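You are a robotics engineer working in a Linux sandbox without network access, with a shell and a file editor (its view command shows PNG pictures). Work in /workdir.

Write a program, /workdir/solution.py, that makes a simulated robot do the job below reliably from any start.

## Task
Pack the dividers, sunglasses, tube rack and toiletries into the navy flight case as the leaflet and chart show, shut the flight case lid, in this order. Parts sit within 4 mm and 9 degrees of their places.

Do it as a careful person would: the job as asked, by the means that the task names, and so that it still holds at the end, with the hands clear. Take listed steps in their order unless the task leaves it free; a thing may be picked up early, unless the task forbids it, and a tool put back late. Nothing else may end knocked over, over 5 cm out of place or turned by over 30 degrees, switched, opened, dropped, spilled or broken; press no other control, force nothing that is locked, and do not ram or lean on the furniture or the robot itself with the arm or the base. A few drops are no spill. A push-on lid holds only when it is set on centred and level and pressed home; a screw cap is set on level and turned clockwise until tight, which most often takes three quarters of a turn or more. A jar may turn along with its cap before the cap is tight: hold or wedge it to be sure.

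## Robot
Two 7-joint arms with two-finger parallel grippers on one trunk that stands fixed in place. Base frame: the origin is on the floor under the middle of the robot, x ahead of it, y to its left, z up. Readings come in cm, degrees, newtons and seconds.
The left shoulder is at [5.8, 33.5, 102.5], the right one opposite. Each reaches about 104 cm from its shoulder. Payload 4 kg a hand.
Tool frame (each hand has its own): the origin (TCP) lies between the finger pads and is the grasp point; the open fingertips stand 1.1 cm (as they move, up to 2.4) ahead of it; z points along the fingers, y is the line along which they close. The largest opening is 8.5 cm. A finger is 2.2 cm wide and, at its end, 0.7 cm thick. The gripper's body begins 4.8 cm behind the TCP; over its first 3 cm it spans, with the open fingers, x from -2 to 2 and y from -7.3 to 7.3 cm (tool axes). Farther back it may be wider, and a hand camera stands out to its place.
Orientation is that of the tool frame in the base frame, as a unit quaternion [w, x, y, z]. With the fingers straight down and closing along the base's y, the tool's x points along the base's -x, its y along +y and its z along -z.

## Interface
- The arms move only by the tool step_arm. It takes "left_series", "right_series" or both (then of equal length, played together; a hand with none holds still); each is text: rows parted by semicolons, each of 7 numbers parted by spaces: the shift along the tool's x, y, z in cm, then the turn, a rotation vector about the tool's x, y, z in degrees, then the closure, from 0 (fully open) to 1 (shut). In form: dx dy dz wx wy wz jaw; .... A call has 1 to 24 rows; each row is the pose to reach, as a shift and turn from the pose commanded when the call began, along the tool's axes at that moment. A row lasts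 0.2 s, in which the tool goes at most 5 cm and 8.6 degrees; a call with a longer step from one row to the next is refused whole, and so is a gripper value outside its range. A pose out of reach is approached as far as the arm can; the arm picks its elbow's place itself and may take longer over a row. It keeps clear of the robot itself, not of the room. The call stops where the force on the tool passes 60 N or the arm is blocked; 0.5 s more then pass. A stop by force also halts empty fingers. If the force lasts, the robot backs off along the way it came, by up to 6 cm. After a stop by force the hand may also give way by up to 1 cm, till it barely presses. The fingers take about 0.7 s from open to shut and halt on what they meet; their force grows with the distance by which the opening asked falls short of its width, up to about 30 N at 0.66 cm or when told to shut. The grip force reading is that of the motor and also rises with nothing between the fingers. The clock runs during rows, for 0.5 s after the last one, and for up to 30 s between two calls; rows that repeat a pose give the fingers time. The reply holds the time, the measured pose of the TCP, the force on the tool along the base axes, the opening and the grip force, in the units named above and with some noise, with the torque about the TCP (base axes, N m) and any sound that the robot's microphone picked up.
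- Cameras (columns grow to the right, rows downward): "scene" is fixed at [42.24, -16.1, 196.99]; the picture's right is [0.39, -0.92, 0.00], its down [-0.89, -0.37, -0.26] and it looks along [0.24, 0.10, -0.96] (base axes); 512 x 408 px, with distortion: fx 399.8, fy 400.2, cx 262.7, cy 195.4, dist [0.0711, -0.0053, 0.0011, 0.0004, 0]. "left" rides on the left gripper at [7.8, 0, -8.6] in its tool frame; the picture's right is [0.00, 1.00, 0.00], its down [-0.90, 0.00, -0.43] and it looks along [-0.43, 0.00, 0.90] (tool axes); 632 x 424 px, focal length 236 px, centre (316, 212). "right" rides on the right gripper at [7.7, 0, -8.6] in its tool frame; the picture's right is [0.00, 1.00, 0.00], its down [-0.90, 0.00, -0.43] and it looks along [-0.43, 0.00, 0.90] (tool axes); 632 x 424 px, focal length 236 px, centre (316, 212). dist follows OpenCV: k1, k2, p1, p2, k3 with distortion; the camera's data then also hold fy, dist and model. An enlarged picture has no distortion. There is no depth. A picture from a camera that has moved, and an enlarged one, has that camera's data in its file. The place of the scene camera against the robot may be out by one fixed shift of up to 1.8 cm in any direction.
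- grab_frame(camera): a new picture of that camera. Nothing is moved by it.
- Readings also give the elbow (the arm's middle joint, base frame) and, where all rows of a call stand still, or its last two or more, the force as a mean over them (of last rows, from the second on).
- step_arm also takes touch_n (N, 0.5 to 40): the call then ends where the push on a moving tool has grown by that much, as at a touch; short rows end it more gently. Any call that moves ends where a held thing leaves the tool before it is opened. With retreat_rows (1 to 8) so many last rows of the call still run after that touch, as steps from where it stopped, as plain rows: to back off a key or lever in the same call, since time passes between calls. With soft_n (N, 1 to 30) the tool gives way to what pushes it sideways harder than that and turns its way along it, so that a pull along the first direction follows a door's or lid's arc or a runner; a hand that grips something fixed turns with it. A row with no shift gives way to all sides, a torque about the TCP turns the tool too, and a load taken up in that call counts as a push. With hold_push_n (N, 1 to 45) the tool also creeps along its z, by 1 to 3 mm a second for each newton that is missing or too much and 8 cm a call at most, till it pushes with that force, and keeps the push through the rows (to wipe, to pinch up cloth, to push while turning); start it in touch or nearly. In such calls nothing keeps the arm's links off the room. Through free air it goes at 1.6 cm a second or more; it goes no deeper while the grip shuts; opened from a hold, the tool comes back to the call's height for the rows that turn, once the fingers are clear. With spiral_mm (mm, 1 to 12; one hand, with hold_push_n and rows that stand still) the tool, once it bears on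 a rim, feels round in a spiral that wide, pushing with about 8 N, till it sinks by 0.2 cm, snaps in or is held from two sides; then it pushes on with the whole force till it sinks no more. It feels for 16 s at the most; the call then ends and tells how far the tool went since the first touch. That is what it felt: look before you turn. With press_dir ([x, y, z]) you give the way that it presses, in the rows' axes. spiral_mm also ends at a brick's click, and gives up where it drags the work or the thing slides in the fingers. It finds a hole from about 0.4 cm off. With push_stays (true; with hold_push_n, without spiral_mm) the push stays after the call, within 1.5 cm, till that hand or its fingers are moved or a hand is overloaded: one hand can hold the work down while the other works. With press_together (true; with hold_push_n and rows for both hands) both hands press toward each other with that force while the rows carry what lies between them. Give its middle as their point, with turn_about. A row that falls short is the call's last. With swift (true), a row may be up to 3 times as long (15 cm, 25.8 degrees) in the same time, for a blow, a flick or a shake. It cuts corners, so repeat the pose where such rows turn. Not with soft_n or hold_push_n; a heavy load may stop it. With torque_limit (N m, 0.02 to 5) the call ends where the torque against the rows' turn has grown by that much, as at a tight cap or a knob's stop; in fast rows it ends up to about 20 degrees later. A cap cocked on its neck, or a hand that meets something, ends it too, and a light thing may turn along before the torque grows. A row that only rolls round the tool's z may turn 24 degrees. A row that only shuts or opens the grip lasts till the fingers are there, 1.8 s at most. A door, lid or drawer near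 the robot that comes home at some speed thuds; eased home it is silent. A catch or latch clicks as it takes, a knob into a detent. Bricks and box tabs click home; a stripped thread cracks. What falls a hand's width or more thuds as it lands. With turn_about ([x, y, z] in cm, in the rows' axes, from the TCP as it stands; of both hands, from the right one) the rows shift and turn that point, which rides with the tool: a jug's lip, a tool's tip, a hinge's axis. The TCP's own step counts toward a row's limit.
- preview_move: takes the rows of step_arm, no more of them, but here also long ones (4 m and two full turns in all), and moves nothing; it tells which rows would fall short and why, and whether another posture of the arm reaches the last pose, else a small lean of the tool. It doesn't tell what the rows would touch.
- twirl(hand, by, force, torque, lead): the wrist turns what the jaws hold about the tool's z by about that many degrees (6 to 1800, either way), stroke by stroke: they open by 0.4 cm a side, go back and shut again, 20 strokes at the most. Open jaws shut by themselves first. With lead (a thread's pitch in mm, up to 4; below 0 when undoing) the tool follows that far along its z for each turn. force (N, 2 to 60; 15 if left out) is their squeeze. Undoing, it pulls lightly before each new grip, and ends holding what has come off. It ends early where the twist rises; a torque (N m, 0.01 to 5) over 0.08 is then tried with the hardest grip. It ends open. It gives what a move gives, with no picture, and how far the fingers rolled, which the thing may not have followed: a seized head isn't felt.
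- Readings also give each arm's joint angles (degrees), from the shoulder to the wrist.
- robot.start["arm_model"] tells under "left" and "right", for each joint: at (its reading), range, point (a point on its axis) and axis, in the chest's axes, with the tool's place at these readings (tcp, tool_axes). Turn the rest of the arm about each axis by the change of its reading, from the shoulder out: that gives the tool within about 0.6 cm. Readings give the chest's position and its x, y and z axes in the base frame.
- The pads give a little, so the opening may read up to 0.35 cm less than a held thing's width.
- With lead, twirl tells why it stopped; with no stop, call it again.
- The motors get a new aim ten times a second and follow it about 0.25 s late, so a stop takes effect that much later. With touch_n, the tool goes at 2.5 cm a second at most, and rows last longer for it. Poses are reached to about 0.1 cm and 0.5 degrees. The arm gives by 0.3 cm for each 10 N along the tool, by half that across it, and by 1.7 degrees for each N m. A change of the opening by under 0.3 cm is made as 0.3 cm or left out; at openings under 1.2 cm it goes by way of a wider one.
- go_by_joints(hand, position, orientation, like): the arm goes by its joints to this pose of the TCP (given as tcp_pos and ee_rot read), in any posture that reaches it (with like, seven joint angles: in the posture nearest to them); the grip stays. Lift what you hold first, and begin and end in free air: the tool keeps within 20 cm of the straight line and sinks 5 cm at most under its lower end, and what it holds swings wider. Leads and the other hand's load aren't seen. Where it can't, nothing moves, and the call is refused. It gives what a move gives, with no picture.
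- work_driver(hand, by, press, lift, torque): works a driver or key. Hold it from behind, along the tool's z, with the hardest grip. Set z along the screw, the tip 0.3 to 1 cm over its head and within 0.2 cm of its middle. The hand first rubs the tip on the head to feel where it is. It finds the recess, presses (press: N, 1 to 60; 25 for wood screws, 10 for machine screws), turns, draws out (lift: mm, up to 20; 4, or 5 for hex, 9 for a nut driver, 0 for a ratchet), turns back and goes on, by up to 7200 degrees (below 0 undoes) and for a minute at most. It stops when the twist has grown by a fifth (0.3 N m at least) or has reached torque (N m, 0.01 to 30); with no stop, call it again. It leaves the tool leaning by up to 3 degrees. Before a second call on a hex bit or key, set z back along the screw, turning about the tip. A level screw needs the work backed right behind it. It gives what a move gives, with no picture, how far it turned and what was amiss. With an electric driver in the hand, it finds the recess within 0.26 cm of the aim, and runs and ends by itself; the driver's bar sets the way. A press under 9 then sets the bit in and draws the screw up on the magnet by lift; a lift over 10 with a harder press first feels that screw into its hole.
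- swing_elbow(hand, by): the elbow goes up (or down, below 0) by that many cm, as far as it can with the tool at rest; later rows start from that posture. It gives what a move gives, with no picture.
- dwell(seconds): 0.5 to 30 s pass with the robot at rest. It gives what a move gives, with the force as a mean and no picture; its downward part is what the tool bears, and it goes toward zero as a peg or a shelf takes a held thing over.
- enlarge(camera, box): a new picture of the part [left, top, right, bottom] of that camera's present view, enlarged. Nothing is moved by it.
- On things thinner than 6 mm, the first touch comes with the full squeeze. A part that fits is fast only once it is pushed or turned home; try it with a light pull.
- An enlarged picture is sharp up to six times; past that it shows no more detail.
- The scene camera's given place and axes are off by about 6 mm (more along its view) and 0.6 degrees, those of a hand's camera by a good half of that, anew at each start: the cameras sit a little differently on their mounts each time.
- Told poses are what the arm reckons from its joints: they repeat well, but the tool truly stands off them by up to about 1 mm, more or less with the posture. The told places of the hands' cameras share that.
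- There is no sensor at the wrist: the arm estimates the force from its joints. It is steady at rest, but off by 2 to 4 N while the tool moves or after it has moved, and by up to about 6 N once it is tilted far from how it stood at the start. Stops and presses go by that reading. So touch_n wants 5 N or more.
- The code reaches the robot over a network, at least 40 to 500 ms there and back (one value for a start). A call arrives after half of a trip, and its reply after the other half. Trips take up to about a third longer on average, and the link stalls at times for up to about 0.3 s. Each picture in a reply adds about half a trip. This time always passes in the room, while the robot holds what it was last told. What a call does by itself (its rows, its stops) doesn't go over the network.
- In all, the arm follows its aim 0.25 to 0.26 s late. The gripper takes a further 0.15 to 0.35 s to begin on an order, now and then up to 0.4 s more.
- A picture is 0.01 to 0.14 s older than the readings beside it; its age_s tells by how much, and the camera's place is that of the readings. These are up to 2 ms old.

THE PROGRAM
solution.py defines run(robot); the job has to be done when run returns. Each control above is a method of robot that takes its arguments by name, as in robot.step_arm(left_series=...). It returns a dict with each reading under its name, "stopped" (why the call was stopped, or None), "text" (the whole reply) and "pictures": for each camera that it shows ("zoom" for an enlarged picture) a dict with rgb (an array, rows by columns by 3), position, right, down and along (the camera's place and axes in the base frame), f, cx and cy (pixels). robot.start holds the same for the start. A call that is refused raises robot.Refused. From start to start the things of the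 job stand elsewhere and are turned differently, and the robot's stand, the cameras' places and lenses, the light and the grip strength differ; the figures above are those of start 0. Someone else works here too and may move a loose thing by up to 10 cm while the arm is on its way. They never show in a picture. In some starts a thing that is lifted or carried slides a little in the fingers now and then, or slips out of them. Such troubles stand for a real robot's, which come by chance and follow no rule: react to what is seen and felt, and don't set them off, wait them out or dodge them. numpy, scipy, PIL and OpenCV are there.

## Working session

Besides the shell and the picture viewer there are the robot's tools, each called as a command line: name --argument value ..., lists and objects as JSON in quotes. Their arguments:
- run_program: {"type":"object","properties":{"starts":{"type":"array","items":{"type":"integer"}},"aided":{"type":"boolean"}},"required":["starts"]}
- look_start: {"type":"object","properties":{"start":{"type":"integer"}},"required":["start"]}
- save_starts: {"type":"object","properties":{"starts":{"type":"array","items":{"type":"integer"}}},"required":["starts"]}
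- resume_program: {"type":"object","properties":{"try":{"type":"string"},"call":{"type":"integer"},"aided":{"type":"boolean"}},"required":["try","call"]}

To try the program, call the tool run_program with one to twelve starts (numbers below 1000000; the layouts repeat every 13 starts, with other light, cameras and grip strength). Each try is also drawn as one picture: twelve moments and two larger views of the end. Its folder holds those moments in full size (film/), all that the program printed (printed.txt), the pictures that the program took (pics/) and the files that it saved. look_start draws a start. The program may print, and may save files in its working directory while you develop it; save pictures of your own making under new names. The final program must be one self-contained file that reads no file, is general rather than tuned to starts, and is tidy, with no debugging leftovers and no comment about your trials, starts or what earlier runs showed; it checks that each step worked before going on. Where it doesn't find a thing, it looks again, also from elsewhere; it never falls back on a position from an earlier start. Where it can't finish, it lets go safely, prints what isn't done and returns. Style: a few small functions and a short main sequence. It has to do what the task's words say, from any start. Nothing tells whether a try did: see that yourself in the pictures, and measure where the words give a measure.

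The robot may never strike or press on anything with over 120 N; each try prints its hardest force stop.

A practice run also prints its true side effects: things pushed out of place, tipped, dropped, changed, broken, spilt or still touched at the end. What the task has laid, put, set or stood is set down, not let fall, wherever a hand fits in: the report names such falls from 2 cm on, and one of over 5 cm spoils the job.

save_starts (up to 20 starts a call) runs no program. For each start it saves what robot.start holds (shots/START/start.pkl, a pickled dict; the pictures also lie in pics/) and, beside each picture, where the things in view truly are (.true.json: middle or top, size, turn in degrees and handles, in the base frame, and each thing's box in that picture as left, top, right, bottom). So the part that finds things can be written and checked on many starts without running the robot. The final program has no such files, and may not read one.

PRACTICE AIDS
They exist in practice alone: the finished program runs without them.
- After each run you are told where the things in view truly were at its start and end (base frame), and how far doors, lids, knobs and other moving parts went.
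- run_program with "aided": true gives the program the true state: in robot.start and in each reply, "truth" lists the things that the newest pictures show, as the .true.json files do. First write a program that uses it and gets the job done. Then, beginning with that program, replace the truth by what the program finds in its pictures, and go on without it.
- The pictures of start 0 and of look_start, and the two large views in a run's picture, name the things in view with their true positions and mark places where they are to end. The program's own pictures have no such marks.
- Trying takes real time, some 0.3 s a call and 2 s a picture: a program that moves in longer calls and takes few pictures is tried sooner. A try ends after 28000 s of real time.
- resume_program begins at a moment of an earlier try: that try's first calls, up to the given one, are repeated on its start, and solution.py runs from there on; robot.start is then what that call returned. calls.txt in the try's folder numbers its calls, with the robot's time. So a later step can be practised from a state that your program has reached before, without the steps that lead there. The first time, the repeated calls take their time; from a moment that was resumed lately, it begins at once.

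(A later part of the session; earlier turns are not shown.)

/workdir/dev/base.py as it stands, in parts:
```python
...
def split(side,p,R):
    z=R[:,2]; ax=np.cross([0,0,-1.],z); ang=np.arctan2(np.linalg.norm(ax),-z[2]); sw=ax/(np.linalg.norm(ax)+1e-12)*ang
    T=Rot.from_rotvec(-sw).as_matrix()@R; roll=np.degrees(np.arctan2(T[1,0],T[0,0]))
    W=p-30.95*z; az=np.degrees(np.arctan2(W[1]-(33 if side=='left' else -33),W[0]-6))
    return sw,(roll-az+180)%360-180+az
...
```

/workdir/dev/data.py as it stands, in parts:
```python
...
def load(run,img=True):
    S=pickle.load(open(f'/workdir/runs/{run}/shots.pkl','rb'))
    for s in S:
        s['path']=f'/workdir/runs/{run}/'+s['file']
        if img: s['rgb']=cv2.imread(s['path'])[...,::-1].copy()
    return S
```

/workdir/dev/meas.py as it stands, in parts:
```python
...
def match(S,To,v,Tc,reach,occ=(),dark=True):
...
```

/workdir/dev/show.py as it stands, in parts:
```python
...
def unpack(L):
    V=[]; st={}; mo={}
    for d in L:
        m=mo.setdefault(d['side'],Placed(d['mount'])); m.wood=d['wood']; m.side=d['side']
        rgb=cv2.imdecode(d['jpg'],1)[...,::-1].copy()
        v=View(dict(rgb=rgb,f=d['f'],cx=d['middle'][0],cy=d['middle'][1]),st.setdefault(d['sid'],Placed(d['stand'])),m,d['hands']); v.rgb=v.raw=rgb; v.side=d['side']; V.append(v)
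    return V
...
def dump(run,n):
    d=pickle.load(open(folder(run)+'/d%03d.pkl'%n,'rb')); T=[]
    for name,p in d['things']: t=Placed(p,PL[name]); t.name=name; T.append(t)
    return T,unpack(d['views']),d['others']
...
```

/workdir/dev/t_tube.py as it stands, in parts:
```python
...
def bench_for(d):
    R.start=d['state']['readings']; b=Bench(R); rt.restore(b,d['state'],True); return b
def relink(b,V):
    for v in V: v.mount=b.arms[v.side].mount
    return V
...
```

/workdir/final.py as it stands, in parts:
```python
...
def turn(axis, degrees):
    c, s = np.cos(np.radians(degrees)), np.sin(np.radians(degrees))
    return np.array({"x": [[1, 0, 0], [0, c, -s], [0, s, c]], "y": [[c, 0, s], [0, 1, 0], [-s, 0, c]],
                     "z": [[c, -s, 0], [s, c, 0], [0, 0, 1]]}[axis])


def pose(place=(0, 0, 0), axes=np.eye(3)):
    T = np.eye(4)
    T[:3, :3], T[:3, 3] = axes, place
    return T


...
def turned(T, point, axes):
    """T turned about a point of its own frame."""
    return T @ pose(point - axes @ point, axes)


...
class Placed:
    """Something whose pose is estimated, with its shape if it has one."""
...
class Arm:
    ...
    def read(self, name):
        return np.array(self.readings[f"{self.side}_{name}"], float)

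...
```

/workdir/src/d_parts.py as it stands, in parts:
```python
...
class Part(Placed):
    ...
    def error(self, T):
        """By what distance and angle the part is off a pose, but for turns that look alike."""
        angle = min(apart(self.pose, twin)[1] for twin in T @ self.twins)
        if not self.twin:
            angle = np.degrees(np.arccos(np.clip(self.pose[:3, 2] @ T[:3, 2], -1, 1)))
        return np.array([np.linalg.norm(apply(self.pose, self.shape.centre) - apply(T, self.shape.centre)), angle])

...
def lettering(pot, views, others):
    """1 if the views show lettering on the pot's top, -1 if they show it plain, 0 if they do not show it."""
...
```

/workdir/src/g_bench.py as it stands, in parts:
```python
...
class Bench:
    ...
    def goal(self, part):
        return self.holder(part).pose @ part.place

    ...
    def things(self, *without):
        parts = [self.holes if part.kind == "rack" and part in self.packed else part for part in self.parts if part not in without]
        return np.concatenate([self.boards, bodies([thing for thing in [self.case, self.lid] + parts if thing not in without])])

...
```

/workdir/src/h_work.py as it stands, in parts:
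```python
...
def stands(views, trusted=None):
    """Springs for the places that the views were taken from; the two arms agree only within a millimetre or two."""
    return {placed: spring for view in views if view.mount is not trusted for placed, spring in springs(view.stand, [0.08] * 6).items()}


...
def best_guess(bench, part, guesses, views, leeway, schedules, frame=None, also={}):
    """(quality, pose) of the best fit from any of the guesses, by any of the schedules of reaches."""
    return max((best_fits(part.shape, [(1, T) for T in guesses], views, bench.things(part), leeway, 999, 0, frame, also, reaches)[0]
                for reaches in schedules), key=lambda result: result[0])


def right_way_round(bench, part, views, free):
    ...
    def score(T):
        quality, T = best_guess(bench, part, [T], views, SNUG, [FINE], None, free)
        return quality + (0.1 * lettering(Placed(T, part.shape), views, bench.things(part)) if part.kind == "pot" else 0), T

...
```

run_program --starts '[72,73,74,75,76,77,78,79,80,81,82,83]'

```text
start 72: the program ran to its end; ended at 1559 s after 874 calls; force stops 0; side effects: none; picture: runs/027_start72/film.png
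truly, at the start (base frame, cm): tan divider middle [52.0, 37.7, 76.0], turned 59.0 degrees; tan divider middle [71.3, 23.4, 75.5], turned -180.0 degrees; tan divider middle [65.8, 35.1, 76.1], turned -87.0 degrees; folded white sunglasses middle [76.1, 35.7, 77.1], turned -87.0 degrees; folded green sunglasses middle [70.9, 35.4, 77.1], turned -87.0 degrees; folded yellow sunglasses middle [87.7, 40.7, 75.4], turned 59.0 degrees; cream tube rack middle [71.1, -15.6, 76.0], turned -87.0 degrees; sun cream tube middle [68.4, -46.4, 78.4], turned -135.0 degrees; night cream tube middle [67.7, -27.2, 78.1], turned 162.0 degrees; foot cream tube middle [69.5, -35.1, 78.4], turned 133.0 degrees; face wash tube middle [83.8, -24.8, 78.1], turned 16.0 degrees; hand gel bottle middle [60.6, -26.6, 77.7], turned -23.0 degrees; perfume roller middle [58.6, -33.1, 77.6], turned 83.0 degrees; lip balm stick middle [74.8, -37.2, 77.2], turned 18.0 degrees; eye drop bottle middle [55.1, -25.5, 77.0], turned -110.0 degrees; mint tin middle [55.4, -16.6, 75.3], turned 61.0 degrees
truly, at the end (base frame, cm): tan divider middle [70.6, 10.2, 76.0], turned 90.0 degrees; tan divider middle [74.2, 10.3, 76.0], turned 90.0 degrees; tan divider middle [67.0, 10.3, 76.0], turned 90.0 degrees; folded white sunglasses middle [76.1, 10.1, 77.0], turned -90.0 degrees; folded green sunglasses middle [72.6, 10.1, 77.0], turned -90.0 degrees; folded yellow sunglasses middle [68.8, 10.2, 77.0], turned -90.0 degrees; cream tube rack middle [68.0, -3.2, 76.5], turned 90.0 degrees; sun cream tube middle [74.6, -0.4, 78.8], turned -91.0 degrees; night cream tube middle [74.6, -5.9, 78.5], turned 89.0 degrees; foot cream tube middle [70.2, -0.3, 78.8], turned -90.0 degrees; hand gel bottle middle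 [65.9, -0.4, 78.2], turned 107.0 degrees; perfume roller middle [65.8, -5.9, 78.1], turned -100.0 degrees; lip balm stick middle [61.4, -0.3, 77.7], turned -172.0 degrees; eye drop bottle middle [61.4, -6.0, 77.5], turned 167.0 degrees; mint tin middle [62.0, 15.4, 75.8], turned -73.0 degrees; earplug pot middle [62.0, 10.2, 76.0], turned 90.0 degrees
All is packed and the lid is shut. caught 0 real 1329 cpu 114 MB 254

start 73: the program ran to its end; ended at 1278 s after 806 calls; force stops 0; side effects: none; picture: runs/027_start73/film.png
truly, at the start (base frame, cm): tan divider middle [53.9, 28.3, 76.1], turned -91.0 degrees; tan divider middle [59.1, 28.2, 76.1], turned -91.0 degrees; tan divider middle [57.6, 16.9, 75.5], turned 3.0 degrees; folded white sunglasses middle [87.0, 24.6, 76.5], turned -111.0 degrees; folded green sunglasses middle [69.4, 28.0, 77.1], turned -91.0 degrees; folded yellow sunglasses middle [76.4, 33.5, 77.1], turned -92.0 degrees; cream tube rack middle [73.9, -21.4, 76.0], turned -92.0 degrees; sun cream tube middle [61.5, -41.9, 78.4], turned -147.0 degrees; night cream tube middle [70.5, -44.4, 78.1], turned -61.0 degrees; foot cream tube middle [86.7, -30.9, 78.4], turned -78.0 degrees; face wash tube middle [71.7, -52.2, 78.1], turned 85.0 degrees; hand gel bottle middle [52.1, -15.5, 77.7], turned -25.0 degrees; perfume roller middle [85.5, -38.4, 77.6], turned 157.0 degrees; lip balm stick middle [63.9, -48.8, 77.2], turned 114.0 degrees; eye drop bottle middle [53.9, -5.9, 77.0], turned -117.0 degrees; mint tin middle [56.5, -28.1, 75.3], turned -98.0 degrees
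truly, at the end (base frame, cm): tan divider middle [70.4, 5.2, 76.0], turned -90.0 degrees; tan divider middle [66.8, 5.1, 76.0], turned 90.0 degrees; tan divider middle [74.0, 5.1, 76.0], turned -89.0 degrees; folded white sunglasses middle [76.0, 5.1, 77.0], turned -89.0 degrees; folded green sunglasses middle [72.2, 5.1, 77.0], turned -89.0 degrees; folded yellow sunglasses middle [68.6, 5.1, 77.0], turned -90.0 degrees; cream tube rack middle [68.0, -8.3, 76.5], turned 91.0 degrees; sun cream tube middle [74.6, -5.4, 78.8], turned -89.0 degrees; night cream tube middle [74.8, -11.0, 78.5], turned 90.0 degrees; foot cream tube middle [70.3, -5.5, 78.8], turned 94.0 degrees; face wash tube middle [70.4, -11.1, 78.5], turned 91.0 degrees; hand gel bottle middle [65.9, -5.4, 78.2], turned 102.0 degrees; perfume roller middle [65.9, -11.2, 78.1], turned -101.0 degrees; lip balm stick middle [61.4, -5.5, 77.7], turned 41.0 degrees; eye drop bottle middle [61.5, -11.1, 77.5], turned -46.0 degrees; mint tin middle [61.8, 10.2, 75.8], turned 167.0 degrees
All is packed and the lid is shut. caught 1 real 1151 cpu 102 MB 254

start 74: the program ran to its end; ended at 1377 s after 804 calls; force stops 0; side effects: none; picture: runs/027_start74/film.png
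truly, at the start (base frame, cm): tan divider middle [55.0, 32.0, 76.1], turned -90.0 degrees; tan divider middle [60.1, 39.6, 76.1], turned 90.0 degrees; tan divider middle [51.1, 28.4, 75.5], turned -93.0 degrees; folded white sunglasses middle [76.2, 27.2, 77.1], turned -83.0 degrees; folded green sunglasses middle [73.1, 41.6, 76.8], turned 133.0 degrees; folded yellow sunglasses middle [88.7, 25.8, 76.5], turned -95.0 degrees; cream tube rack middle [71.5, -18.5, 76.0], turned 99.0 degrees; sun cream tube middle [54.0, -13.7, 78.4], turned 126.0 degrees; night cream tube middle [69.5, -28.6, 78.1], turned 82.0 degrees; foot cream tube middle [68.8, -34.6, 78.4], turned 107.0 degrees; face wash tube middle [73.9, -35.3, 78.1], turned 122.0 degrees; hand gel bottle middle [83.6, -39.2, 77.7], turned -4.0 degrees; perfume roller middle [64.6, -40.7, 77.6], turned -2.0 degrees; lip balm stick middle [90.3, -17.4, 77.2], turned 0.0 degrees; eye drop bottle middle [52.8, -41.6, 77.0], turned -69.0 degrees; mint tin middle [54.5, -24.5, 75.3], turned -105.0 degrees
truly, at the end (base frame, cm): tan divider middle [74.1, 10.2, 76.0], turned 90.0 degrees; tan divider middle [70.4, 10.1, 76.0], turned 90.0 degrees; tan divider middle [66.9, 10.1, 76.0], turned -90.0 degrees; folded white sunglasses middle [76.1, 10.3, 77.0], turned -90.0 degrees; folded green sunglasses middle [72.3, 10.2, 77.0], turned -90.0 degrees; folded yellow sunglasses middle [68.8, 10.1, 77.0], turned -89.0 degrees; cream tube rack middle [68.0, -3.2, 76.5], turned 90.0 degrees; sun cream tube middle [74.7, -0.4, 78.8], turned -90.0 degrees; night cream tube middle [74.7, -5.9, 78.5], turned 86.0 degrees; foot cream tube middle [70.3, -0.4, 78.8], turned 91.0 degrees; face wash tube middle [70.3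, -6.0, 78.5], turned -89.0 degrees; hand gel bottle middle [65.9, -0.4, 78.2], turned -81.0 degrees; perfume roller middle [66.0, -6.0, 78.1], turned -154.0 degrees; eye drop bottle middle [61.5, -6.0, 77.5], turned -92.0 degrees; mint tin middle [61.9, 15.3, 75.8], turned -170.0 degrees; earplug pot middle [61.8, 10.1, 76.0], turned 31.0 degrees
All is packed and the lid is shut. caught 0 real 1183 cpu 110 MB 254

start 75: the program ran to its end; ended at 1295 s after 847 calls; force stops 0; side effects: none; picture: runs/027_start75/film.png
truly, at the start (base frame, cm): tan divider middle [52.1, 30.5, 76.1], turned 61.0 degrees; tan divider middle [60.2, 27.0, 76.1], turned -90.0 degrees; tan divider middle [54.8, 8.9, 75.5], turned 90.0 degrees; folded white sunglasses middle [71.8, 41.4, 76.5], turned -12.0 degrees; folded green sunglasses middle [70.3, 24.4, 77.1], turned 95.0 degrees; folded yellow sunglasses middle [89.9, 22.1, 76.5], turned 55.0 degrees; cream tube rack middle [73.7, -24.6, 76.0], turned -90.0 degrees; sun cream tube middle [68.5, -42.3, 78.4], turned 26.0 degrees; night cream tube middle [55.9, -32.2, 78.1], turned 52.0 degrees; foot cream tube middle [66.4, -48.8, 78.4], turned -140.0 degrees; face wash tube middle [84.7, -40.0, 78.1], turned -136.0 degrees; hand gel bottle middle [85.5, -47.2, 77.7], turned -166.0 degrees; perfume roller middle [72.3, -50.3, 77.6], turned 46.0 degrees; eye drop bottle middle [58.9, -27.0, 77.0], turned -164.0 degrees; mint tin middle [75.4, -36.7, 75.3], turned -5.0 degrees; earplug pot middle [57.3, -39.0, 75.5], turned 125.0 degrees
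truly, at the end (base frame, cm): tan divider middle [74.1, 5.2, 76.0], turned 90.0 degrees; tan divider middle [70.4, 5.1, 76.0], turned 90.0 degrees; tan divider middle [66.9, 5.1, 76.0], turned 90.0 degrees; folded white sunglasses middle [76.1, 5.3, 77.0], turned -90.0 degrees; folded green sunglasses middle [72.2, 5.2, 77.0], turned -90.0 degrees; folded yellow sunglasses middle [68.7, 5.2, 77.0], turned -90.0 degrees; cream tube rack middle [68.0, -8.2, 76.5], turned 90.0 degrees; sun cream tube middle [74.6, -5.3, 78.8], turned 90.0 degrees; night cream tube middle [74.7, -11.0, 78.5], turned 89.0 degrees; foot cream tube middle [70.3, -5.3, 78.8], turned -89.0 degrees; face wash tube middle [70.2, -11.0, 78.5], turned -88.0 degrees; hand gel bottle middle [65.8, -5.3, 78.2], turned 177.0 degrees; perfume roller middle [65.9, -10.9, 78.1], turned 30.0 degrees; eye drop bottle middle [61.5, -11.0, 77.5], turned -138.0 degrees; mint tin middle [61.9, 10.3, 75.8], turned -140.0 degrees; earplug pot middle [61.8, 5.2, 76.0], turned 77.0 degrees
All is packed and the lid is shut. caught 1 real 1184 cpu 103 MB 254

start 76: the program ran to its end; ended at 2417 s after 1663 calls; force stops 0; side effects: none; picture: runs/027_start76/film.png
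truly, at the start (base frame, cm): tan divider middle [56.0, 41.0, 76.1], turned -91.0 degrees; tan divider middle [51.0, 41.6, 75.5], turned 96.0 degrees; tan divider middle [66.4, 40.9, 76.1], turned -91.0 degrees; folded white sunglasses middle [76.8, 40.8, 77.1], turned -91.0 degrees; folded green sunglasses middle [72.1, 43.3, 77.1], turned -97.0 degrees; folded yellow sunglasses middle [82.0, 40.7, 77.1], turned -91.0 degrees; cream tube rack middle [82.1, -13.3, 76.0], turned 92.0 degrees; sun cream tube middle [83.9, -25.3, 78.4], turned 52.0 degrees; night cream tube middle [71.1, -34.9, 78.1], turned -83.0 degrees; foot cream tube middle [77.3, -33.8, 78.4], turned -63.0 degrees; face wash tube middle [55.4, -20.3, 78.1], turned -133.0 degrees; hand gel bottle middle [64.4, -12.7, 77.7], turned 171.0 degrees; perfume roller middle [66.3, -22.9, 77.6], turned 28.0 degrees; lip balm stick middle [71.7, -28.9, 77.2], turned 137.0 degrees; eye drop bottle middle [66.0, -28.4, 77.0], turned 104.0 degrees; mint tin middle [52.9, -8.8, 75.3], turned 78.0 degrees
truly, at the end (base frame, cm): tan divider middle [70.6, 15.3, 76.0], turned -90.0 degrees; tan divider middle [74.2, 15.3, 76.0], turned 90.0 degrees; tan divider middle [67.0, 15.3, 76.0], turned -90.0 degrees; folded white sunglasses middle [76.2, 15.3, 77.0], turned -90.0 degrees; folded green sunglasses middle [72.5, 15.2, 77.0], turned -90.0 degrees; folded yellow sunglasses middle [69.0, 15.3, 77.0], turned -90.0 degrees; cream tube rack middle [68.1, 1.9, 76.5], turned 90.0 degrees; sun cream tube middle [74.8, 4.7, 78.8], turned 90.0 degrees; night cream tube middle [74.8, -1.0, 78.5], turned 89.0 degrees; foot cream tube middle [70.4, 4.6, 78.8], turned 91.0 degrees; face wash tube middle [70.4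, -0.9, 78.5], turned -90.0 degrees; hand gel bottle middle [65.9, 4.7, 78.2], turned -48.0 degrees; perfume roller middle [66.0, -0.8, 78.1], turned 40.0 degrees; lip balm stick middle [61.4, 4.7, 77.7], turned 97.0 degrees; eye drop bottle middle [61.6, -0.9, 77.5], turned 130.0 degrees; mint tin middle [62.0, 20.4, 75.8], turned -63.0 degrees
Looking again: the mint tin is not where it was. Looking again: no hand gets at the mint tin. Looking again: no hand gets at the mint tin. Looking again: no hand gets at the mint tin. Looking again: no hand gets at the mint tin. Looking again: no hand gets at the mint tin. Looking again: no hand gets at the mint tin. Looking again: no hand gets at the mint tin. Looking again: no hand gets at the mint tin. Looking again: no hand gets at the mint tin. Looking again: no hand gets at the mint tin. Looking again: no hand gets at the mint tin. Not done: packing the mint tin, shutting the lid. caught 0 real 1970 cpu 218 MB 254

start 77: the program ran to its end; ended at 1591 s after 977 calls; force stops 0; side effects: none; picture: runs/027_start77/film.png
truly, at the start (base frame, cm): tan divider middle [55.3, 20.3, 76.1], turned -79.0 degrees; tan divider middle [60.4, 21.3, 76.1], turned -79.0 degrees; tan divider middle [66.2, 18.7, 76.1], turned 101.0 degrees; folded white sunglasses middle [75.7, 24.3, 77.1], turned -79.0 degrees; folded green sunglasses middle [73.2, 18.8, 77.1], turned -77.0 degrees; folded yellow sunglasses middle [87.6, 27.6, 75.4], turned 61.0 degrees; cream tube rack middle [72.8, -28.6, 76.0], turned -88.0 degrees; sun cream tube middle [62.9, -51.0, 78.4], turned 60.0 degrees; night cream tube middle [53.1, -27.4, 78.1], turned 179.0 degrees; foot cream tube middle [76.8, -52.3, 78.4], turned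 -153.0 degrees; face wash tube middle [92.2, -18.3, 78.1], turned -57.0 degrees; hand gel bottle middle [50.5, -37.7, 77.7], turned -3.0 degrees; perfume roller middle [58.6, -28.8, 77.6], turned -167.0 degrees; lip balm stick middle [64.9, -38.8, 77.2], turned 40.0 degrees; eye drop bottle middle [63.8, -45.0, 77.0], turned 175.0 degrees; mint tin middle [77.1, -42.4, 75.3], turned -55.0 degrees
truly, at the end (base frame, cm): tan divider middle [74.3, 0.2, 76.0], turned -90.0 degrees; tan divider middle [67.1, 0.3, 76.0], turned 90.0 degrees; tan divider middle [70.7, 0.3, 76.0], turned -90.0 degrees; folded white sunglasses middle [76.2, 0.2, 77.0], turned -90.0 degrees; folded green sunglasses middle [72.6, 0.3, 77.0], turned -90.0 degrees; folded yellow sunglasses middle [68.9, 0.2, 77.0], turned -90.0 degrees; cream tube rack middle [68.2, -13.1, 76.5], turned 90.0 degrees; sun cream tube middle [74.8, -10.3, 78.8], turned 90.0 degrees; night cream tube middle [74.7, -15.8, 78.5], turned -90.0 degrees; foot cream tube middle [70.5, -10.3, 78.8], turned -90.0 degrees; hand gel bottle middle [66.0, -10.3, 78.2], turned -34.0 degrees; perfume roller middle [66.0, -16.0, 78.1], turned 98.0 degrees; lip balm stick middle [61.5, -10.3, 77.7], turned -61.0 degrees; eye drop bottle middle [61.6, -15.9, 77.5], turned 62.0 degrees; mint tin middle [62.0, 5.4, 75.8], turned 99.0 degrees; earplug pot middle [62.1, 0.3, 76.0], turned -44.0 degrees
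All is packed and the lid is shut. caught 0 real 1468 cpu 158 MB 255

start 78: the program ran to its end; ended at 1650 s after 845 calls; force stops 0; side effects: none; picture: runs/027_start78/film.png
truly, at the start (base frame, cm): tan divider middle [56.1, 32.3, 76.1], turned -92.0 degrees; tan divider middle [50.3, 33.3, 75.5], turned 104.0 degrees; tan divider middle [66.5, 32.0, 76.1], turned -92.0 degrees; folded white sunglasses middle [53.3, 14.0, 76.5], turned -100.0 degrees; folded green sunglasses middle [71.6, 31.9, 77.1], turned -92.0 degrees; folded yellow sunglasses middle [83.5, 36.2, 76.9], turned 163.0 degrees; cream tube rack middle [77.6, -18.8, 76.0], turned -95.0 degrees; sun cream tube middle [53.9, -35.3, 78.4], turned 4.0 degrees; night cream tube middle [56.6, -19.8, 78.1], turned 118.0 degrees; foot cream tube middle [93.1, -36.1, 78.4], turned -179.0 degrees; face wash tube middle [89.1, -31.1, 78.1], turned 69.0 degrees; hand gel bottle middle [61.6, -36.4, 77.7], turned 165.0 degrees; perfume roller middle [60.9, -30.3, 77.6], turned 24.0 degrees; lip balm stick middle [65.3, -17.7, 77.2], turned -99.0 degrees; eye drop bottle middle [70.4, -29.3, 77.0], turned -74.0 degrees; mint tin middle [62.7, -45.9, 75.3], turned -16.0 degrees
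truly, at the end (base frame, cm): tan divider middle [74.2, 10.2, 76.0], turned -90.0 degrees; tan divider middle [70.6, 10.2, 76.0], turned 90.0 degrees; tan divider middle [67.0, 10.1, 76.0], turned -90.0 degrees; folded white sunglasses middle [76.1, 10.3, 77.0], turned -90.0 degrees; folded green sunglasses middle [72.5, 10.1, 77.0], turned -91.0 degrees; folded yellow sunglasses middle [69.0, 10.2, 77.0], turned -90.0 degrees; cream tube rack middle [68.1, -3.2, 76.5], turned -90.0 degrees; sun cream tube middle [74.7, -0.4, 78.8], turned 89.0 degrees; night cream tube middle [74.6, -6.0, 78.5], turned 88.0 degrees; face wash tube middle [70.4, -6.0, 78.5], turned 90.0 degrees; hand gel bottle middle [65.9, -0.5, 78.2], turned 80.0 degrees; perfume roller middle [66.0, -6.0, 78.1], turned 91.0 degrees; lip balm stick middle [61.5, -0.4, 77.7], turned 109.0 degrees; eye drop bottle middle [61.6, -6.0, 77.5], turned 179.0 degrees; mint tin middle [61.9, 15.4, 75.8], turned -77.0 degrees; earplug pot middle [61.9, 10.2, 76.0], turned 165.0 degrees
All is packed and the lid is shut. caught 3 real 1364 cpu 109 MB 254

start 79: the program ran to its end; ended at 1585 s after 941 calls; force stops 0; side effects: none; picture: runs/027_start79/film.png
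truly, at the start (base frame, cm): tan divider middle [56.9, 46.7, 76.1], turned -96.0 degrees; tan divider middle [62.0, 46.1, 76.1], turned -96.0 degrees; tan divider middle [67.2, 45.6, 76.1], turned -96.0 degrees; folded white sunglasses middle [77.2, 35.7, 76.9], turned 16.0 degrees; folded green sunglasses middle [52.2, 25.2, 76.5], turned -63.0 degrees; folded yellow sunglasses middle [88.2, 46.5, 75.0], turned 81.0 degrees; cream tube rack middle [74.7, -7.0, 76.0], turned -92.0 degrees; sun cream tube middle [81.4, -15.9, 78.4], turned 100.0 degrees; night cream tube middle [75.2, -20.4, 78.1], turned -128.0 degrees; foot cream tube middle [87.8, -9.4, 78.4], turned 21.0 degrees; face wash tube middle [65.8, -27.4, 78.1], turned 156.0 degrees; hand gel bottle middle [60.3, -18.2, 77.7], turned 128.0 degrees; perfume roller middle [67.7, -18.1, 77.6], turned -15.0 degrees; lip balm stick middle [80.1, -25.3, 77.2], turned -101.0 degrees; eye drop bottle middle [76.5, -35.8, 77.0], turned -83.0 degrees; mint tin middle [53.5, 7.6, 75.3], turned 1.0 degrees
truly, at the end (base frame, cm): tan divider middle [70.5, 20.2, 76.0], turned 90.0 degrees; tan divider middle [74.1, 20.2, 76.0], turned 90.0 degrees; tan divider middle [66.9, 20.2, 76.0], turned 90.0 degrees; folded white sunglasses middle [76.0, 20.1, 77.0], turned -90.0 degrees; folded green sunglasses middle [72.3, 20.2, 77.0], turned -90.0 degrees; folded yellow sunglasses middle [68.8, 20.1, 77.0], turned -90.0 degrees; cream tube rack middle [68.1, 6.8, 76.5], turned -90.0 degrees; foot cream tube middle [70.3, 9.5, 78.8], turned 90.0 degrees; face wash tube middle [70.4, 3.9, 78.5], turned -89.0 degrees; hand gel bottle middle [65.9, 9.5, 78.2], turned 162.0 degrees; perfume roller middle [65.9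, 4.0, 78.1], turned 141.0 degrees; eye drop bottle middle [61.6, 4.0, 77.5], turned 129.0 degrees; mint tin middle [61.8, 25.3, 75.8], turned 132.0 degrees; earplug pot middle [61.8, 20.1, 76.0], turned -106.0 degrees; travel adapter middle [61.9, 14.9, 76.3], turned -90.0 degrees; flight case lid middle [67.9, 15.0, 83.1], turned to -0.0 degrees (shut 0.0, open 100.0)
truly, parts that move: flight case lid turns from 0 (shut) to 100 (open) degrees: -0 at the start, -0 to -0 on the way, -0 at the end
Looking again: the left arm finds no clear way. All is packed and the lid is shut. caught 0 real 1336 cpu 119 MB 261

start 80: the program ran to its end; ended at 2525 s after 1461 calls; force stops 0; side effects: none; picture: runs/027_start80/film.png
truly, at the start (base frame, cm): tan divider middle [60.5, 41.4, 76.1], turned -90.0 degrees; tan divider middle [65.7, 41.4, 76.1], turned -90.0 degrees; tan divider middle [55.8, 44.1, 75.5], turned -94.0 degrees; folded white sunglasses middle [71.6, 45.4, 77.1], turned -95.0 degrees; folded green sunglasses middle [76.1, 41.4, 77.1], turned -90.0 degrees; folded yellow sunglasses middle [90.1, 38.9, 76.9], turned 132.0 degrees; cream tube rack middle [78.0, -7.2, 76.0], turned -90.0 degrees; sun cream tube middle [74.6, -25.3, 78.4], turned -78.0 degrees; night cream tube middle [71.3, -35.6, 78.1], turned 1.0 degrees; foot cream tube middle [91.3, -10.3, 78.4], turned 43.0 degrees; face wash tube middle [66.1, -20.1, 78.1], turned 16.0 degrees; hand gel bottle middle [85.3, -25.0, 77.7], turned 52.0 degrees; perfume roller middle [64.6, -4.4, 77.6], turned -162.0 degrees; lip balm stick middle [58.2, -3.0, 77.2], turned -30.0 degrees; eye drop bottle middle [59.0, 20.6, 77.0], turned 159.0 degrees; mint tin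 middle [58.7, -9.6, 75.3], turned -33.0 degrees
truly, at the end (base frame, cm): tan divider middle [72.2, 20.1, 76.0], turned -89.0 degrees; tan divider middle [75.8, 20.2, 76.0], turned -89.0 degrees; tan divider middle [79.4, 20.2, 76.0], turned -89.0 degrees; folded white sunglasses middle [81.3, 20.2, 77.0], turned -88.0 degrees; folded green sunglasses middle [77.8, 20.2, 77.0], turned -89.0 degrees; folded yellow sunglasses middle [74.1, 20.2, 77.0], turned -90.0 degrees; cream tube rack middle [73.5, 6.8, 76.5], turned -89.0 degrees; sun cream tube middle [80.0, 9.7, 78.8], turned -92.0 degrees; night cream tube middle [80.1, 4.1, 78.5], turned 91.0 degrees; foot cream tube middle [75.7, 9.7, 78.8], turned 92.0 degrees; face wash tube middle [75.8, 4.0, 78.5], turned 90.0 degrees; lip balm stick middle [66.8, 9.4, 77.7], turned 133.0 degrees; eye drop bottle middle [66.9, 3.9, 77.5], turned -23.0 degrees; mint tin middle [67.1, 25.2, 75.8], turned 102.0 degrees; earplug pot middle [67.2, 20.0, 76.0], turned -92.0 degrees; flight case lid middle [73.2, 14.9, 83.1], turned to -0.0 degrees (shut 0.0, open 100.0)
truly, parts that move: flight case lid turns from 0 (shut) to 100 (open) degrees: -0 at the start, -0 to -0 on the way, -0 at the end
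Looking again: the white sunglasses is not to be seen. Looking again: the white sunglasses is not to be seen. Looking again: the white sunglasses is not to be seen. Looking again: the white sunglasses is not to be seen. Looking again: the white sunglasses is not to be seen. Looking again: the plug is not where it was. All is packed and the lid is shut. caught 0 real 2177 cpu 352 MB 286

start 81: the program ran to its end; ended at 1412 s after 870 calls; force stops 0; side effects: none; picture: runs/027_start81/film.png
truly, at the start (base frame, cm): tan divider middle [49.1, 22.8, 75.5], turned -90.0 degrees; tan divider middle [59.8, 29.7, 76.1], turned -92.0 degrees; tan divider middle [65.0, 29.5, 76.1], turned -92.0 degrees; folded white sunglasses middle [75.4, 29.1, 77.1], turned -92.0 degrees; folded green sunglasses middle [70.2, 29.3, 77.1], turned -92.0 degrees; folded yellow sunglasses middle [85.2, 26.4, 75.7], turned -86.0 degrees; cream tube rack middle [94.6, -3.2, 76.0], turned 51.0 degrees; sun cream tube middle [59.6, -30.0, 78.4], turned 112.0 degrees; night cream tube middle [58.4, -38.8, 78.1], turned 80.0 degrees; foot cream tube middle [78.6, -36.8, 78.4], turned -23.0 degrees; face wash tube middle [52.2, -35.2, 78.1], turned -19.0 degrees; hand gel bottle middle [63.1, -35.9, 77.7], turned -175.0 degrees; perfume roller middle [65.7, -29.8, 77.6], turned 74.0 degrees; lip balm stick middle [78.6, -28.9, 77.2], turned -60.0 degrees; eye drop bottle middle [53.9, -26.2, 77.0], turned 72.0 degrees; mint tin middle [75.3, -17.9, 75.3], turned -32.0 degrees
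truly, at the end (base frame, cm): tan divider middle [66.9, 5.0, 76.0], turned -89.0 degrees; tan divider middle [74.2, 5.2, 76.0], turned -90.0 degrees; tan divider middle [70.6, 5.1, 76.0], turned -89.0 degrees; folded white sunglasses middle [76.1, 5.3, 77.0], turned -90.0 degrees; folded green sunglasses middle [72.3, 5.1, 77.0], turned -90.0 degrees; folded yellow sunglasses middle [68.8, 5.0, 77.0], turned -90.0 degrees; sun cream tube middle [74.7, -5.3, 78.8], turned -89.0 degrees; night cream tube middle [74.8, -10.9, 78.5], turned 94.0 degrees; foot cream tube middle [70.3, -5.4, 78.8], turned 91.0 degrees; face wash tube middle [70.4, -10.9, 78.5], turned 92.0 degrees; hand gel bottle middle [65.9, -5.4, 78.2], turned -38.0 degrees; perfume roller middle [66.0, -11.0, 78.1], turned -56.0 degrees; lip balm stick middle [61.4, -5.4, 77.7], turned -151.0 degrees; eye drop bottle middle [61.5, -11.1, 77.5], turned -88.0 degrees; mint tin middle [61.9, 10.2, 75.8], turned -7.0 degrees; earplug pot middle [61.9, 5.0, 76.0], turned 103.0 degrees
All is packed and the lid is shut. caught 1 real 1261 cpu 96 MB 259

start 82: the program ran to its end; ended at 1445 s after 821 calls; force stops 0; side effects: none; picture: runs/027_start82/film.png
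truly, at the start (base frame, cm): tan divider middle [50.9, 26.8, 75.9], turned -103.0 degrees; tan divider middle [91.0, 37.1, 75.5], turned 99.0 degrees; tan divider middle [65.2, 34.7, 76.1], turned -87.0 degrees; folded white sunglasses middle [75.6, 35.2, 77.1], turned -87.0 degrees; folded green sunglasses middle [70.4, 34.9, 77.1], turned -87.0 degrees; folded yellow sunglasses middle [87.4, 31.0, 75.0], turned -80.0 degrees; cream tube rack middle [73.6, -11.0, 76.0], turned -84.0 degrees; sun cream tube middle [49.8, -32.7, 78.4], turned 61.0 degrees; night cream tube middle [74.2, -21.4, 78.1], turned -9.0 degrees; foot cream tube middle [55.2, -8.0, 78.4], turned -91.0 degrees; face wash tube middle [70.5, -33.9, 78.1], turned 1.0 degrees; hand gel bottle middle [52.9, 4.9, 77.7], turned -69.0 degrees; perfume roller middle [56.8, -15.6, 77.6], turned 90.0 degrees; lip balm stick middle [63.2, -42.0, 77.2], turned -1.0 degrees; eye drop bottle middle [78.4, -29.6, 77.0], turned 123.0 degrees; mint tin middle [56.8, -32.0, 75.3], turned -101.0 degrees
truly, at the end (base frame, cm): tan divider middle [67.0, 15.2, 76.0], turned 90.0 degrees; tan divider middle [74.1, 15.2, 76.0], turned 90.0 degrees; tan divider middle [70.5, 15.1, 76.0], turned -90.0 degrees; folded white sunglasses middle [76.1, 15.2, 77.0], turned -90.0 degrees; folded green sunglasses middle [72.4, 15.2, 77.0], turned -90.0 degrees; folded yellow sunglasses middle [68.7, 14.9, 77.0], turned -89.0 degrees; cream tube rack middle [68.1, 1.8, 76.5], turned -90.0 degrees; sun cream tube middle [74.7, 4.7, 78.8], turned 90.0 degrees; night cream tube middle [74.7, -0.9, 78.5], turned -91.0 degrees; foot cream tube middle [70.3, 4.6, 78.8], turned -92.0 degrees; face wash tube middle [70.4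, -1.0, 78.5], turned 91.0 degrees; hand gel bottle middle [66.0, 4.6, 78.2], turned -115.0 degrees; perfume roller middle [65.9, -1.0, 78.1], turned -126.0 degrees; lip balm stick middle [61.4, 4.6, 77.7], turned -176.0 degrees; eye drop bottle middle [61.5, -1.0, 77.5], turned -146.0 degrees; mint tin middle [61.9, 20.3, 75.8], turned -179.0 degrees
All is packed and the lid is shut. caught 0 real 1221 cpu 113 MB 259

start 83: the program ran to its end; ended at 1272 s after 852 calls; force stops 0; side effects: none; picture: runs/027_start83/film.png
truly, at the start (base frame, cm): tan divider middle [56.6, 30.6, 76.1], turned -88.0 degrees; tan divider middle [64.2, 29.9, 76.1], turned -90.0 degrees; tan divider middle [49.8, 40.2, 75.5], turned -99.0 degrees; folded white sunglasses middle [77.3, 31.2, 77.1], turned -88.0 degrees; folded green sunglasses middle [70.0, 45.9, 76.5], turned -22.0 degrees; folded yellow sunglasses middle [84.0, 35.3, 77.1], turned 89.0 degrees; cream tube rack middle [73.0, -17.2, 76.0], turned -90.0 degrees; sun cream tube middle [56.2, -14.4, 78.4], turned 12.0 degrees; night cream tube middle [68.5, -39.3, 78.1], turned 100.0 degrees; foot cream tube middle [77.5, -25.5, 78.4], turned -14.0 degrees; face wash tube middle [63.6, -32.6, 78.1], turned -46.0 degrees; hand gel bottle middle [76.5, -30.8, 77.7], turned -149.0 degrees; perfume roller middle [90.0, -17.2, 77.6], turned -55.0 degrees; lip balm stick middle [76.2, -39.9, 77.2], turned -82.0 degrees; eye drop bottle middle [86.3, -28.9, 77.0], turned 6.0 degrees; mint tin middle [59.8, -25.2, 75.3], turned -179.0 degrees
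truly, at the end (base frame, cm): tan divider middle [70.6, 10.2, 76.0], turned 90.0 degrees; tan divider middle [74.2, 10.2, 76.0], turned -90.0 degrees; tan divider middle [66.9, 10.2, 76.0], turned 90.0 degrees; folded white sunglasses middle [76.1, 10.2, 77.0], turned -90.0 degrees; folded green sunglasses middle [72.5, 10.2, 77.0], turned -90.0 degrees; folded yellow sunglasses middle [68.7, 10.2, 77.0], turned -90.0 degrees; cream tube rack middle [68.0, -3.1, 76.5], turned -90.0 degrees; sun cream tube middle [74.7, -0.3, 78.8], turned 89.0 degrees; night cream tube middle [74.7, -5.9, 78.5], turned -90.0 degrees; foot cream tube middle [70.3, -0.3, 78.8], turned 90.0 degrees; face wash tube middle [70.3, -5.9, 78.5], turned 91.0 degrees; hand gel bottle middle [65.8, -0.3, 78.2], turned 11.0 degrees; lip balm stick middle [61.4, -0.3, 77.7], turned 99.0 degrees; mint tin middle [61.9, 15.4, 75.8], turned 151.0 degrees; earplug pot middle [61.9, 10.2, 76.0], turned -141.0 degrees; travel adapter middle [61.9, 5.0, 76.3], turned -89.0 degrees
All is packed and the lid is shut. caught 4 real 1163 cpu 107 MB 256
```

```bash
cd /workdir/runs; grep -n "^mint tin" 027_start76/log.txt | head -3; n=$(grep -n "^mint tin" 027_start76/log.txt | head -1 | cut -d: -f1); tail -n +$n 027_start76/log.txt | grep -v "review" | cut -c1-170 | head -32; tail -n +$n 027_start76/log.txt | grep "review mint" | head
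```

```text
198:mint tin left at [52.97 -8.71 75.17] grip [0.   0.   3.76] 4.0 0.3 t0 h-24 r1 cost 0.0 6.3
202:mint tin left at [52.93 -8.76 75.15] grip [0.19 0.   3.25] 4.0 0.0 t7 h97 r-82 cost 2.25 6.3
227:mint tin left at [ 56.29 -16.92  75.09] grip [0.   0.   3.76] 4.0 0.3 t0 h-18 r12 cost 0.0 6.3
mint tin left at [52.97 -8.71 75.17] grip [0.   0.   3.76] 4.0 0.3 t0 h-24 r1 cost 0.0 6.3
  confirm 0.5 [0.08 0.85] #105@948
  gripped 0.0 of 4.0 25.5 [-0.6  0.5  0.2]
  MISSED [-0.02 -0.04  0.04]
mint tin left at [52.93 -8.76 75.15] grip [0.19 0.   3.25] 4.0 0.0 t7 h97 r-82 cost 2.25 6.3
  confirm 0.0 [0.52 0.26] #106@978
Looking again: the mint tin is not where it was.
refine 0.57 [68.14 10.03 73.77]
lid 0.57 99.32 #108@1106
  found mint tin 1 0.46 [ 56.29 -16.92  75.09] [ 0.01 -0.01  1.  ]
missing []
mint tin left at [ 56.29 -16.92  75.09] grip [0.   0.   3.76] 4.0 0.3 t0 h-18 r12 cost 0.0 6.3
  confirm 0.49 [0.11 1.15] #109@1138
   way round 0.6 0.6 [0.02 0.17]
  gripped 3.99 of 4.0 31.7 [-2.4  0.  -0.6]
  measure [0.27] hold [-0.09  0.02 -0.01 -0.23 -1.93 -0.07] #110@1147
  put t1 h-124 r-131 ease 0.0 gap -0.14 reach 58.2
  measure [0.2  0.63] hold [-0.03 -0.01  0.06  0.35  0.79 -0.01] #111@1163
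  measure [0.22 0.58] hold [ 0.04  0.   -0.03  0.14  0.65 -0.06] #112@1165
  down [-0.04 -0.06  0.2 ] [-1.2 -2.   4.9]
  measure [0.17 0.54] hold [-0.08  0.01 -0.   -0.24 -1.19 -0.01] #113@1168
  confirm 0.34 [0.08 0.49] #114@1173
   way round 0.44 0.47 [  2.6  179.29]
  is off by [  0.09 179.69]
Looking again: no hand gets at the mint tin.
refine 0.57 [68.14 10.07 73.74]
lid 0.51 99.67 #116@1301
missing []
  is off by [  0.09 178.48]
Looking again: no hand gets at the mint tin.
refine 0.55 [68.13 10.04 73.77]
lid 0.51 99.24 #118@1425
  review mint tin 0.07 194.09 
```

```bash
cd /workdir/runs; grep -n "Looking\|missing\|found\|lid \|^refine" 027_start80/log.txt | cut -c1-170 | head -60; echo; grep -n -B8 -A6 "Looking" 027_start79/log.txt | cut -c1-170
```

```text
1:refine 0.61 [73.1  14.98 73.88]
2:lid 0.53 99.2 #2@152
3:refine 0.62 [73.06 14.97 73.88]
4:missing ['white sunglasses']
38:Looking again: the white sunglasses is not to be seen.
39:refine 0.61 [73.08 14.97 73.83]
40:lid 0.5 99.26 #22@456
45:missing ['white sunglasses']
46:lid to 54.0 left 38 1.42
48:  lid end [-0.07 -0.08  0.25 -0.03  0.1   0.1 ] [-2.7 -0.2  2.8]
50:lid 0.52 54.48 #23@537
51:Looking again: the white sunglasses is not to be seen.
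52:refine 0.58 [73.07 14.96 73.79]
53:lid 0.4 54.67 #25@664
58:missing ['white sunglasses']
59:Looking again: the white sunglasses is not to be seen.
60:refine 0.59 [73.11 14.97 73.81]
61:lid 0.4 54.82 #27@824
66:missing ['white sunglasses']
67:lid to 100.0 left 38 1.42
70:  lid end [-0.03  0.05 -0.11 -0.02  0.2   0.13] [-3.6  0.2 -1.9]
72:lid 0.53 99.47 #28@904
73:Looking again: the white sunglasses is not to be seen.
74:refine 0.6 [73.36 14.89 73.83]
75:lid 0.5 99.33 #30@1031
80:missing ['white sunglasses']
81:Looking again: the white sunglasses is not to be seen.
82:refine 0.62 [73.36 14.9  73.83]
83:lid 0.51 99.23 #32@1190
88:  found white sunglasses 1 0.61 [71.64 45.31 77.12] [-0. -0.  1.]
89:missing []
248:Looking again: the plug is not where it was.
249:refine 0.59 [73.38 14.9  73.82]
250:lid 0.56 99.13 #118@2159
267:  found plug 1 0.66 [56.96 26.48 75.66] [-0.01 -0.01  1.  ]
268:missing []
304:refine 0.55 [73.39 14.9  73.78]
305:lid 0.58 99.37 #138@2462
324:missing []
325:lid to 0 left 38 1.42
328:  lid end [ 0.09 -0.09  0.46  0.01 -0.29 -0.19] [-1.3 -3.4  1.5]
329:lid 0.46 0.15 #139@2524
330:All is packed and the lid is shut.

60-  confirm 0.66 [0.4  1.43] #32@460
61-  is off by [0.08 1.41]
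62-yellow sunglasses left at [88.21 46.42 74.82] grip [-5.09  2.19  0.39] 0.55 0.9 t56 h24 r26 cost 2.5 1.1
63-  confirm 0.6 [0.23 2.24] #33@483
64-  gripped 0.83 of 0.55 41.9 [1.2 1.1 1.6]
65-  measure [0.66] hold [ 0.2   0.03  0.05 -1.67 -1.44  2.07] #34@492
66-  hand over [ 4.08 -0.02  5.8 ] 2.05 t81 h-119 r-53 t65 h68 r151
67-   route inf 0 [1.98, 3.0]
68:Looking again: the left arm finds no clear way.
69-   stop stopped in row 11 (left hand): the force on the tool changed by as much as was asked; the commanded pose now l
70-   stop stopped in row 7 (left hand): the force on the tool changed by as much as was asked; the commanded pose now li
71-refine 0.65 [68.14 15.03 73.69]
72-lid 0.55 99.49 #36@647
73-  review divider 0.55 228.96 [0.03 1.19]
74-  review divider 0.77 333.26 [0.08 0.2 ]
```

```bash
cd /workdir/dev; export OMP_NUM_THREADS=1 OPENBLAS_NUM_THREADS=1; cat show.py; grep -n -A12 "^def pot_shape" ../src/b_shapes.py; grep -n "mint tin\|way round" ../runs/027_start76/log.txt | tail -n +8 | cut -c1-130 | head -30; python show.py 027_76 114
```

```text
"""show.py RUN n n n ... : overlays of debug dumps"""
from off import *
import glob
PL={p.name:p.shape for p in packing_list()}; PL['case']=SH['case']; PL['lid']=SH['lid']
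def unpack(L):
    V=[]; st={}; mo={}
    for d in L:
        m=mo.setdefault(d['side'],Placed(d['mount'])); m.wood=d['wood']; m.side=d['side']
        rgb=cv2.imdecode(d['jpg'],1)[...,::-1].copy()
        v=View(dict(rgb=rgb,f=d['f'],cx=d['middle'][0],cy=d['middle'][1]),st.setdefault(d['sid'],Placed(d['stand'])),m,d['hands']); v.rgb=v.raw=rgb; v.side=d['side']; V.append(v)
    return V
def folder(r): return glob.glob('/workdir/runs/'+r.replace('_','_start') )[0]
def dump(run,n):
    d=pickle.load(open(folder(run)+'/d%03d.pkl'%n,'rb')); T=[]
    for name,p in d['things']: t=Placed(p,PL[name]); t.name=name; T.append(t)
    return T,unpack(d['views']),d['others']
if __name__=='__main__':
    ims=[]
    for a in sys.argv[1:]:
        if '_' in a: run=a; continue
        raw=a.endswith('r'); T,V,O=dump(run,int(a.rstrip('r')))
        for v in V:
            im=draw([] if raw else T,v,O); cv2.putText(im,'%s #%s'%(run,a),(4,16),0,.55,(255,255,255),2); ims.append(im)
    tile(ims,2 if len(ims)<5 else 3 if len(ims)%3==0 else 4,'/workdir/v/a.png',1 if len(ims)<5 or len(ims)%3==0 else .75)
197:def pot_shape(colour, top, bottom, radius, height):
198-    return Shape([(colour, lathe((radius - 0.1, 0), (radius, 0.1), (radius, height - 0.2), (radius - 0.2, height))),
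199-                  (top, lathe((radius - 0.25, height - 0.6), (radius - 0.25, height - 0.04)))], [drum(radius, 0, height)],
200-                 [(top, circle(radius - 0.2, height), UP), (bottom, circle(radius - 0.1, 0), -UP)] * (top != colour), 0.15)
201-
202-
203-def plug_shape():
204-    """With its round hole toward -x."""
205-    holes = [circle(0.29, 3.6, -0.8, count=12)] + [oblong(0, 0.8, y - 0.1, y + 0.1, 3.6) for y in (0.65, -0.65)]
206-    return Shape([("grey", brick(-2, 2, -1.7, 1.7, 0, 3.6, 0.16))], [block(-2, 2, -1.7, 1.7, 0, 3.6)],
207-                 [("grey", hole, UP) for hole in holes], 0.12)
238:   way round 0.44 0.47 [  2.6  179.29]
240:Looking again: no hand gets at the mint tin.
262:Looking again: no hand gets at the mint tin.
284:Looking again: no hand gets at the mint tin.
306:Looking again: no hand gets at the mint tin.
328:Looking again: no hand gets at the mint tin.
350:Looking again: no hand gets at the mint tin.
372:Looking again: no hand gets at the mint tin.
394:Looking again: no hand gets at the mint tin.
416:Looking again: no hand gets at the mint tin.
438:Looking again: no hand gets at the mint tin.
460:Looking again: no hand gets at the mint tin.
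461:Not done: packing the mint tin, shutting the lid.
```

View /workdir/v/a.png

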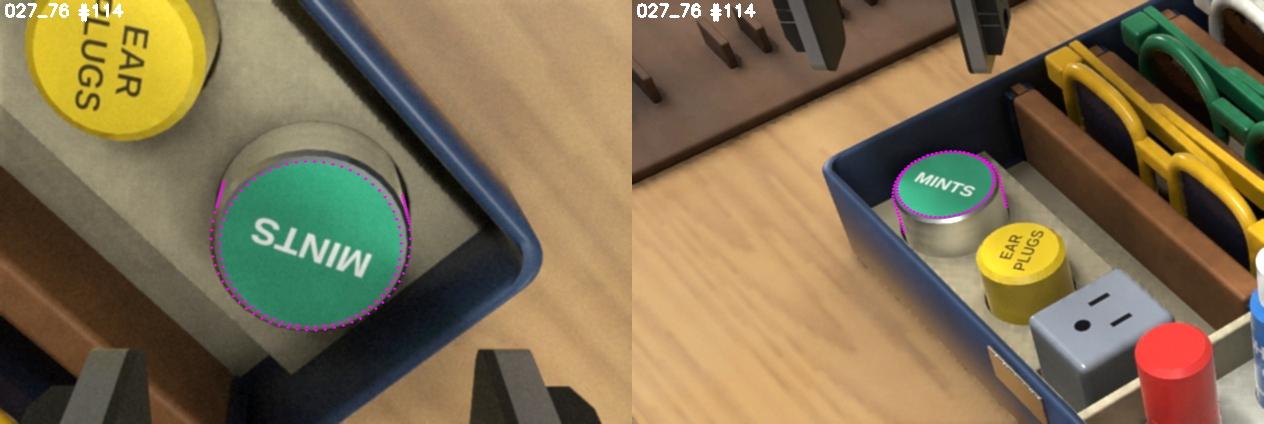

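```bash
cd /workdir/dev; export OMP_NUM_THREADS=1 OPENBLAS_NUM_THREADS=1; nproc; sed -n 239,262p ../runs/027_start76/log.txt | cut -c1-100 | grep -v "review [dwgytsnfhple]"
cat > t_x.py <<'E'
from t_tube import *
import h_work,re,sys
from multiprocessing import Pool
h_work.note=lambda *a:0
def job(f):
    out=[]; run=f.split('/')[-1].replace('start','')
    L=open(f+'/log.txt').read().split('\n'); name=None
    for l in L:
        m=re.match(r'(mint tin|earplug pot|[a-z ]+?) (left|right) at',l)
        if m: name=m.group(1)
        m=re.match(r'  confirm .*#(\d+)',l)
        if m and name in('mint tin','earplug pot'):
            n=int(m.group(1))
            try:
                d=pickle.load(open(f+'/d%03d.pkl'%n,'rb')); b=bench_for(d)
            except Exception as e: continue
            V=relink(b,unpack(d['views'])); p=next(p for p in b.parts if p.name==d['things'][0][0]); p.pose=d['things'][0][1]
            if p.kind!='pot' or float(l.split()[1])<.15: continue
            inside=p.error(b.goal(p))[0]<1.5; free={} if inside else stands(V)
            r=[]
            for T in (p.pose,turned(p.pose,p.shape.centre,turn('x',180))):
                q,T=best_guess(b,p,[T],V,SNUG,[FINE],None,free); r+=[q,lettering(Placed(T,p.shape),V,b.things(p))]
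            out.append((run,n,p.name,inside,round(p.pose[2,2],2),*np.round(r,2)))
    return out
if __name__=='__main__':
    fs=[f for f in sorted(glob.glob('/workdir/runs/0[12]*_start*')) if os.path.exists(f+'/log.txt') and int(f.split('/')[-1][:3])>=14]
    R=sum(Pool(4).map(job,fs,1),[]); pickle.dump(R,open('cache/pots.pkl','wb'))
    for name in('mint tin','earplug pot'):
      for ins in (False,True):
        r=np.array([x[5:] for x in R if x[2]==name and x[3]==ins and x[4]>.95],float)
        print(name,ins,len(r),'q',np.percentile(r[:,0],[0,5,50]),'flip-q',np.percentile(r[:,2]-r[:,0],[50,95,100]),'lettering',[(r[:,1]==s).sum() for s in(1,0,-1)])
    for x in R:
        if x[4]<=.95 or x[6]!=1: print(*x)
E
python t_x.py
```

```text
1
  is off by [  0.09 179.69]
Looking again: no hand gets at the mint tin.
refine 0.57 [68.14 10.07 73.74]
lid 0.51 99.67 #116@1301
missing []
  is off by [  0.09 178.48]
Looking again: no hand gets at the mint tin.
mint tin False 44 q [0.44 0.48 0.53] flip-q [-0.1   0.02  0.04] lettering [np.int64(44), np.int64(0), np.int64(0)]
mint tin True 41 q [0.33 0.39 0.5 ] flip-q [0.01 0.15 0.2 ] lettering [np.int64(41), np.int64(0), np.int64(0)]
earplug pot False 43 q [0.61 0.65 0.73] flip-q [0.   0.01 0.01] lettering [np.int64(43), np.int64(0), np.int64(0)]
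earplug pot True 42 q [0.53 0.6  0.63] flip-q [0.   0.   0.01] lettering [np.int64(41), np.int64(0), np.int64(1)]
019_28 119 earplug pot False -1.0 0.81 0.0 0.81 1.0
019_28 127 earplug pot True 1.0 0.61 -1.0 0.62 0.0
```

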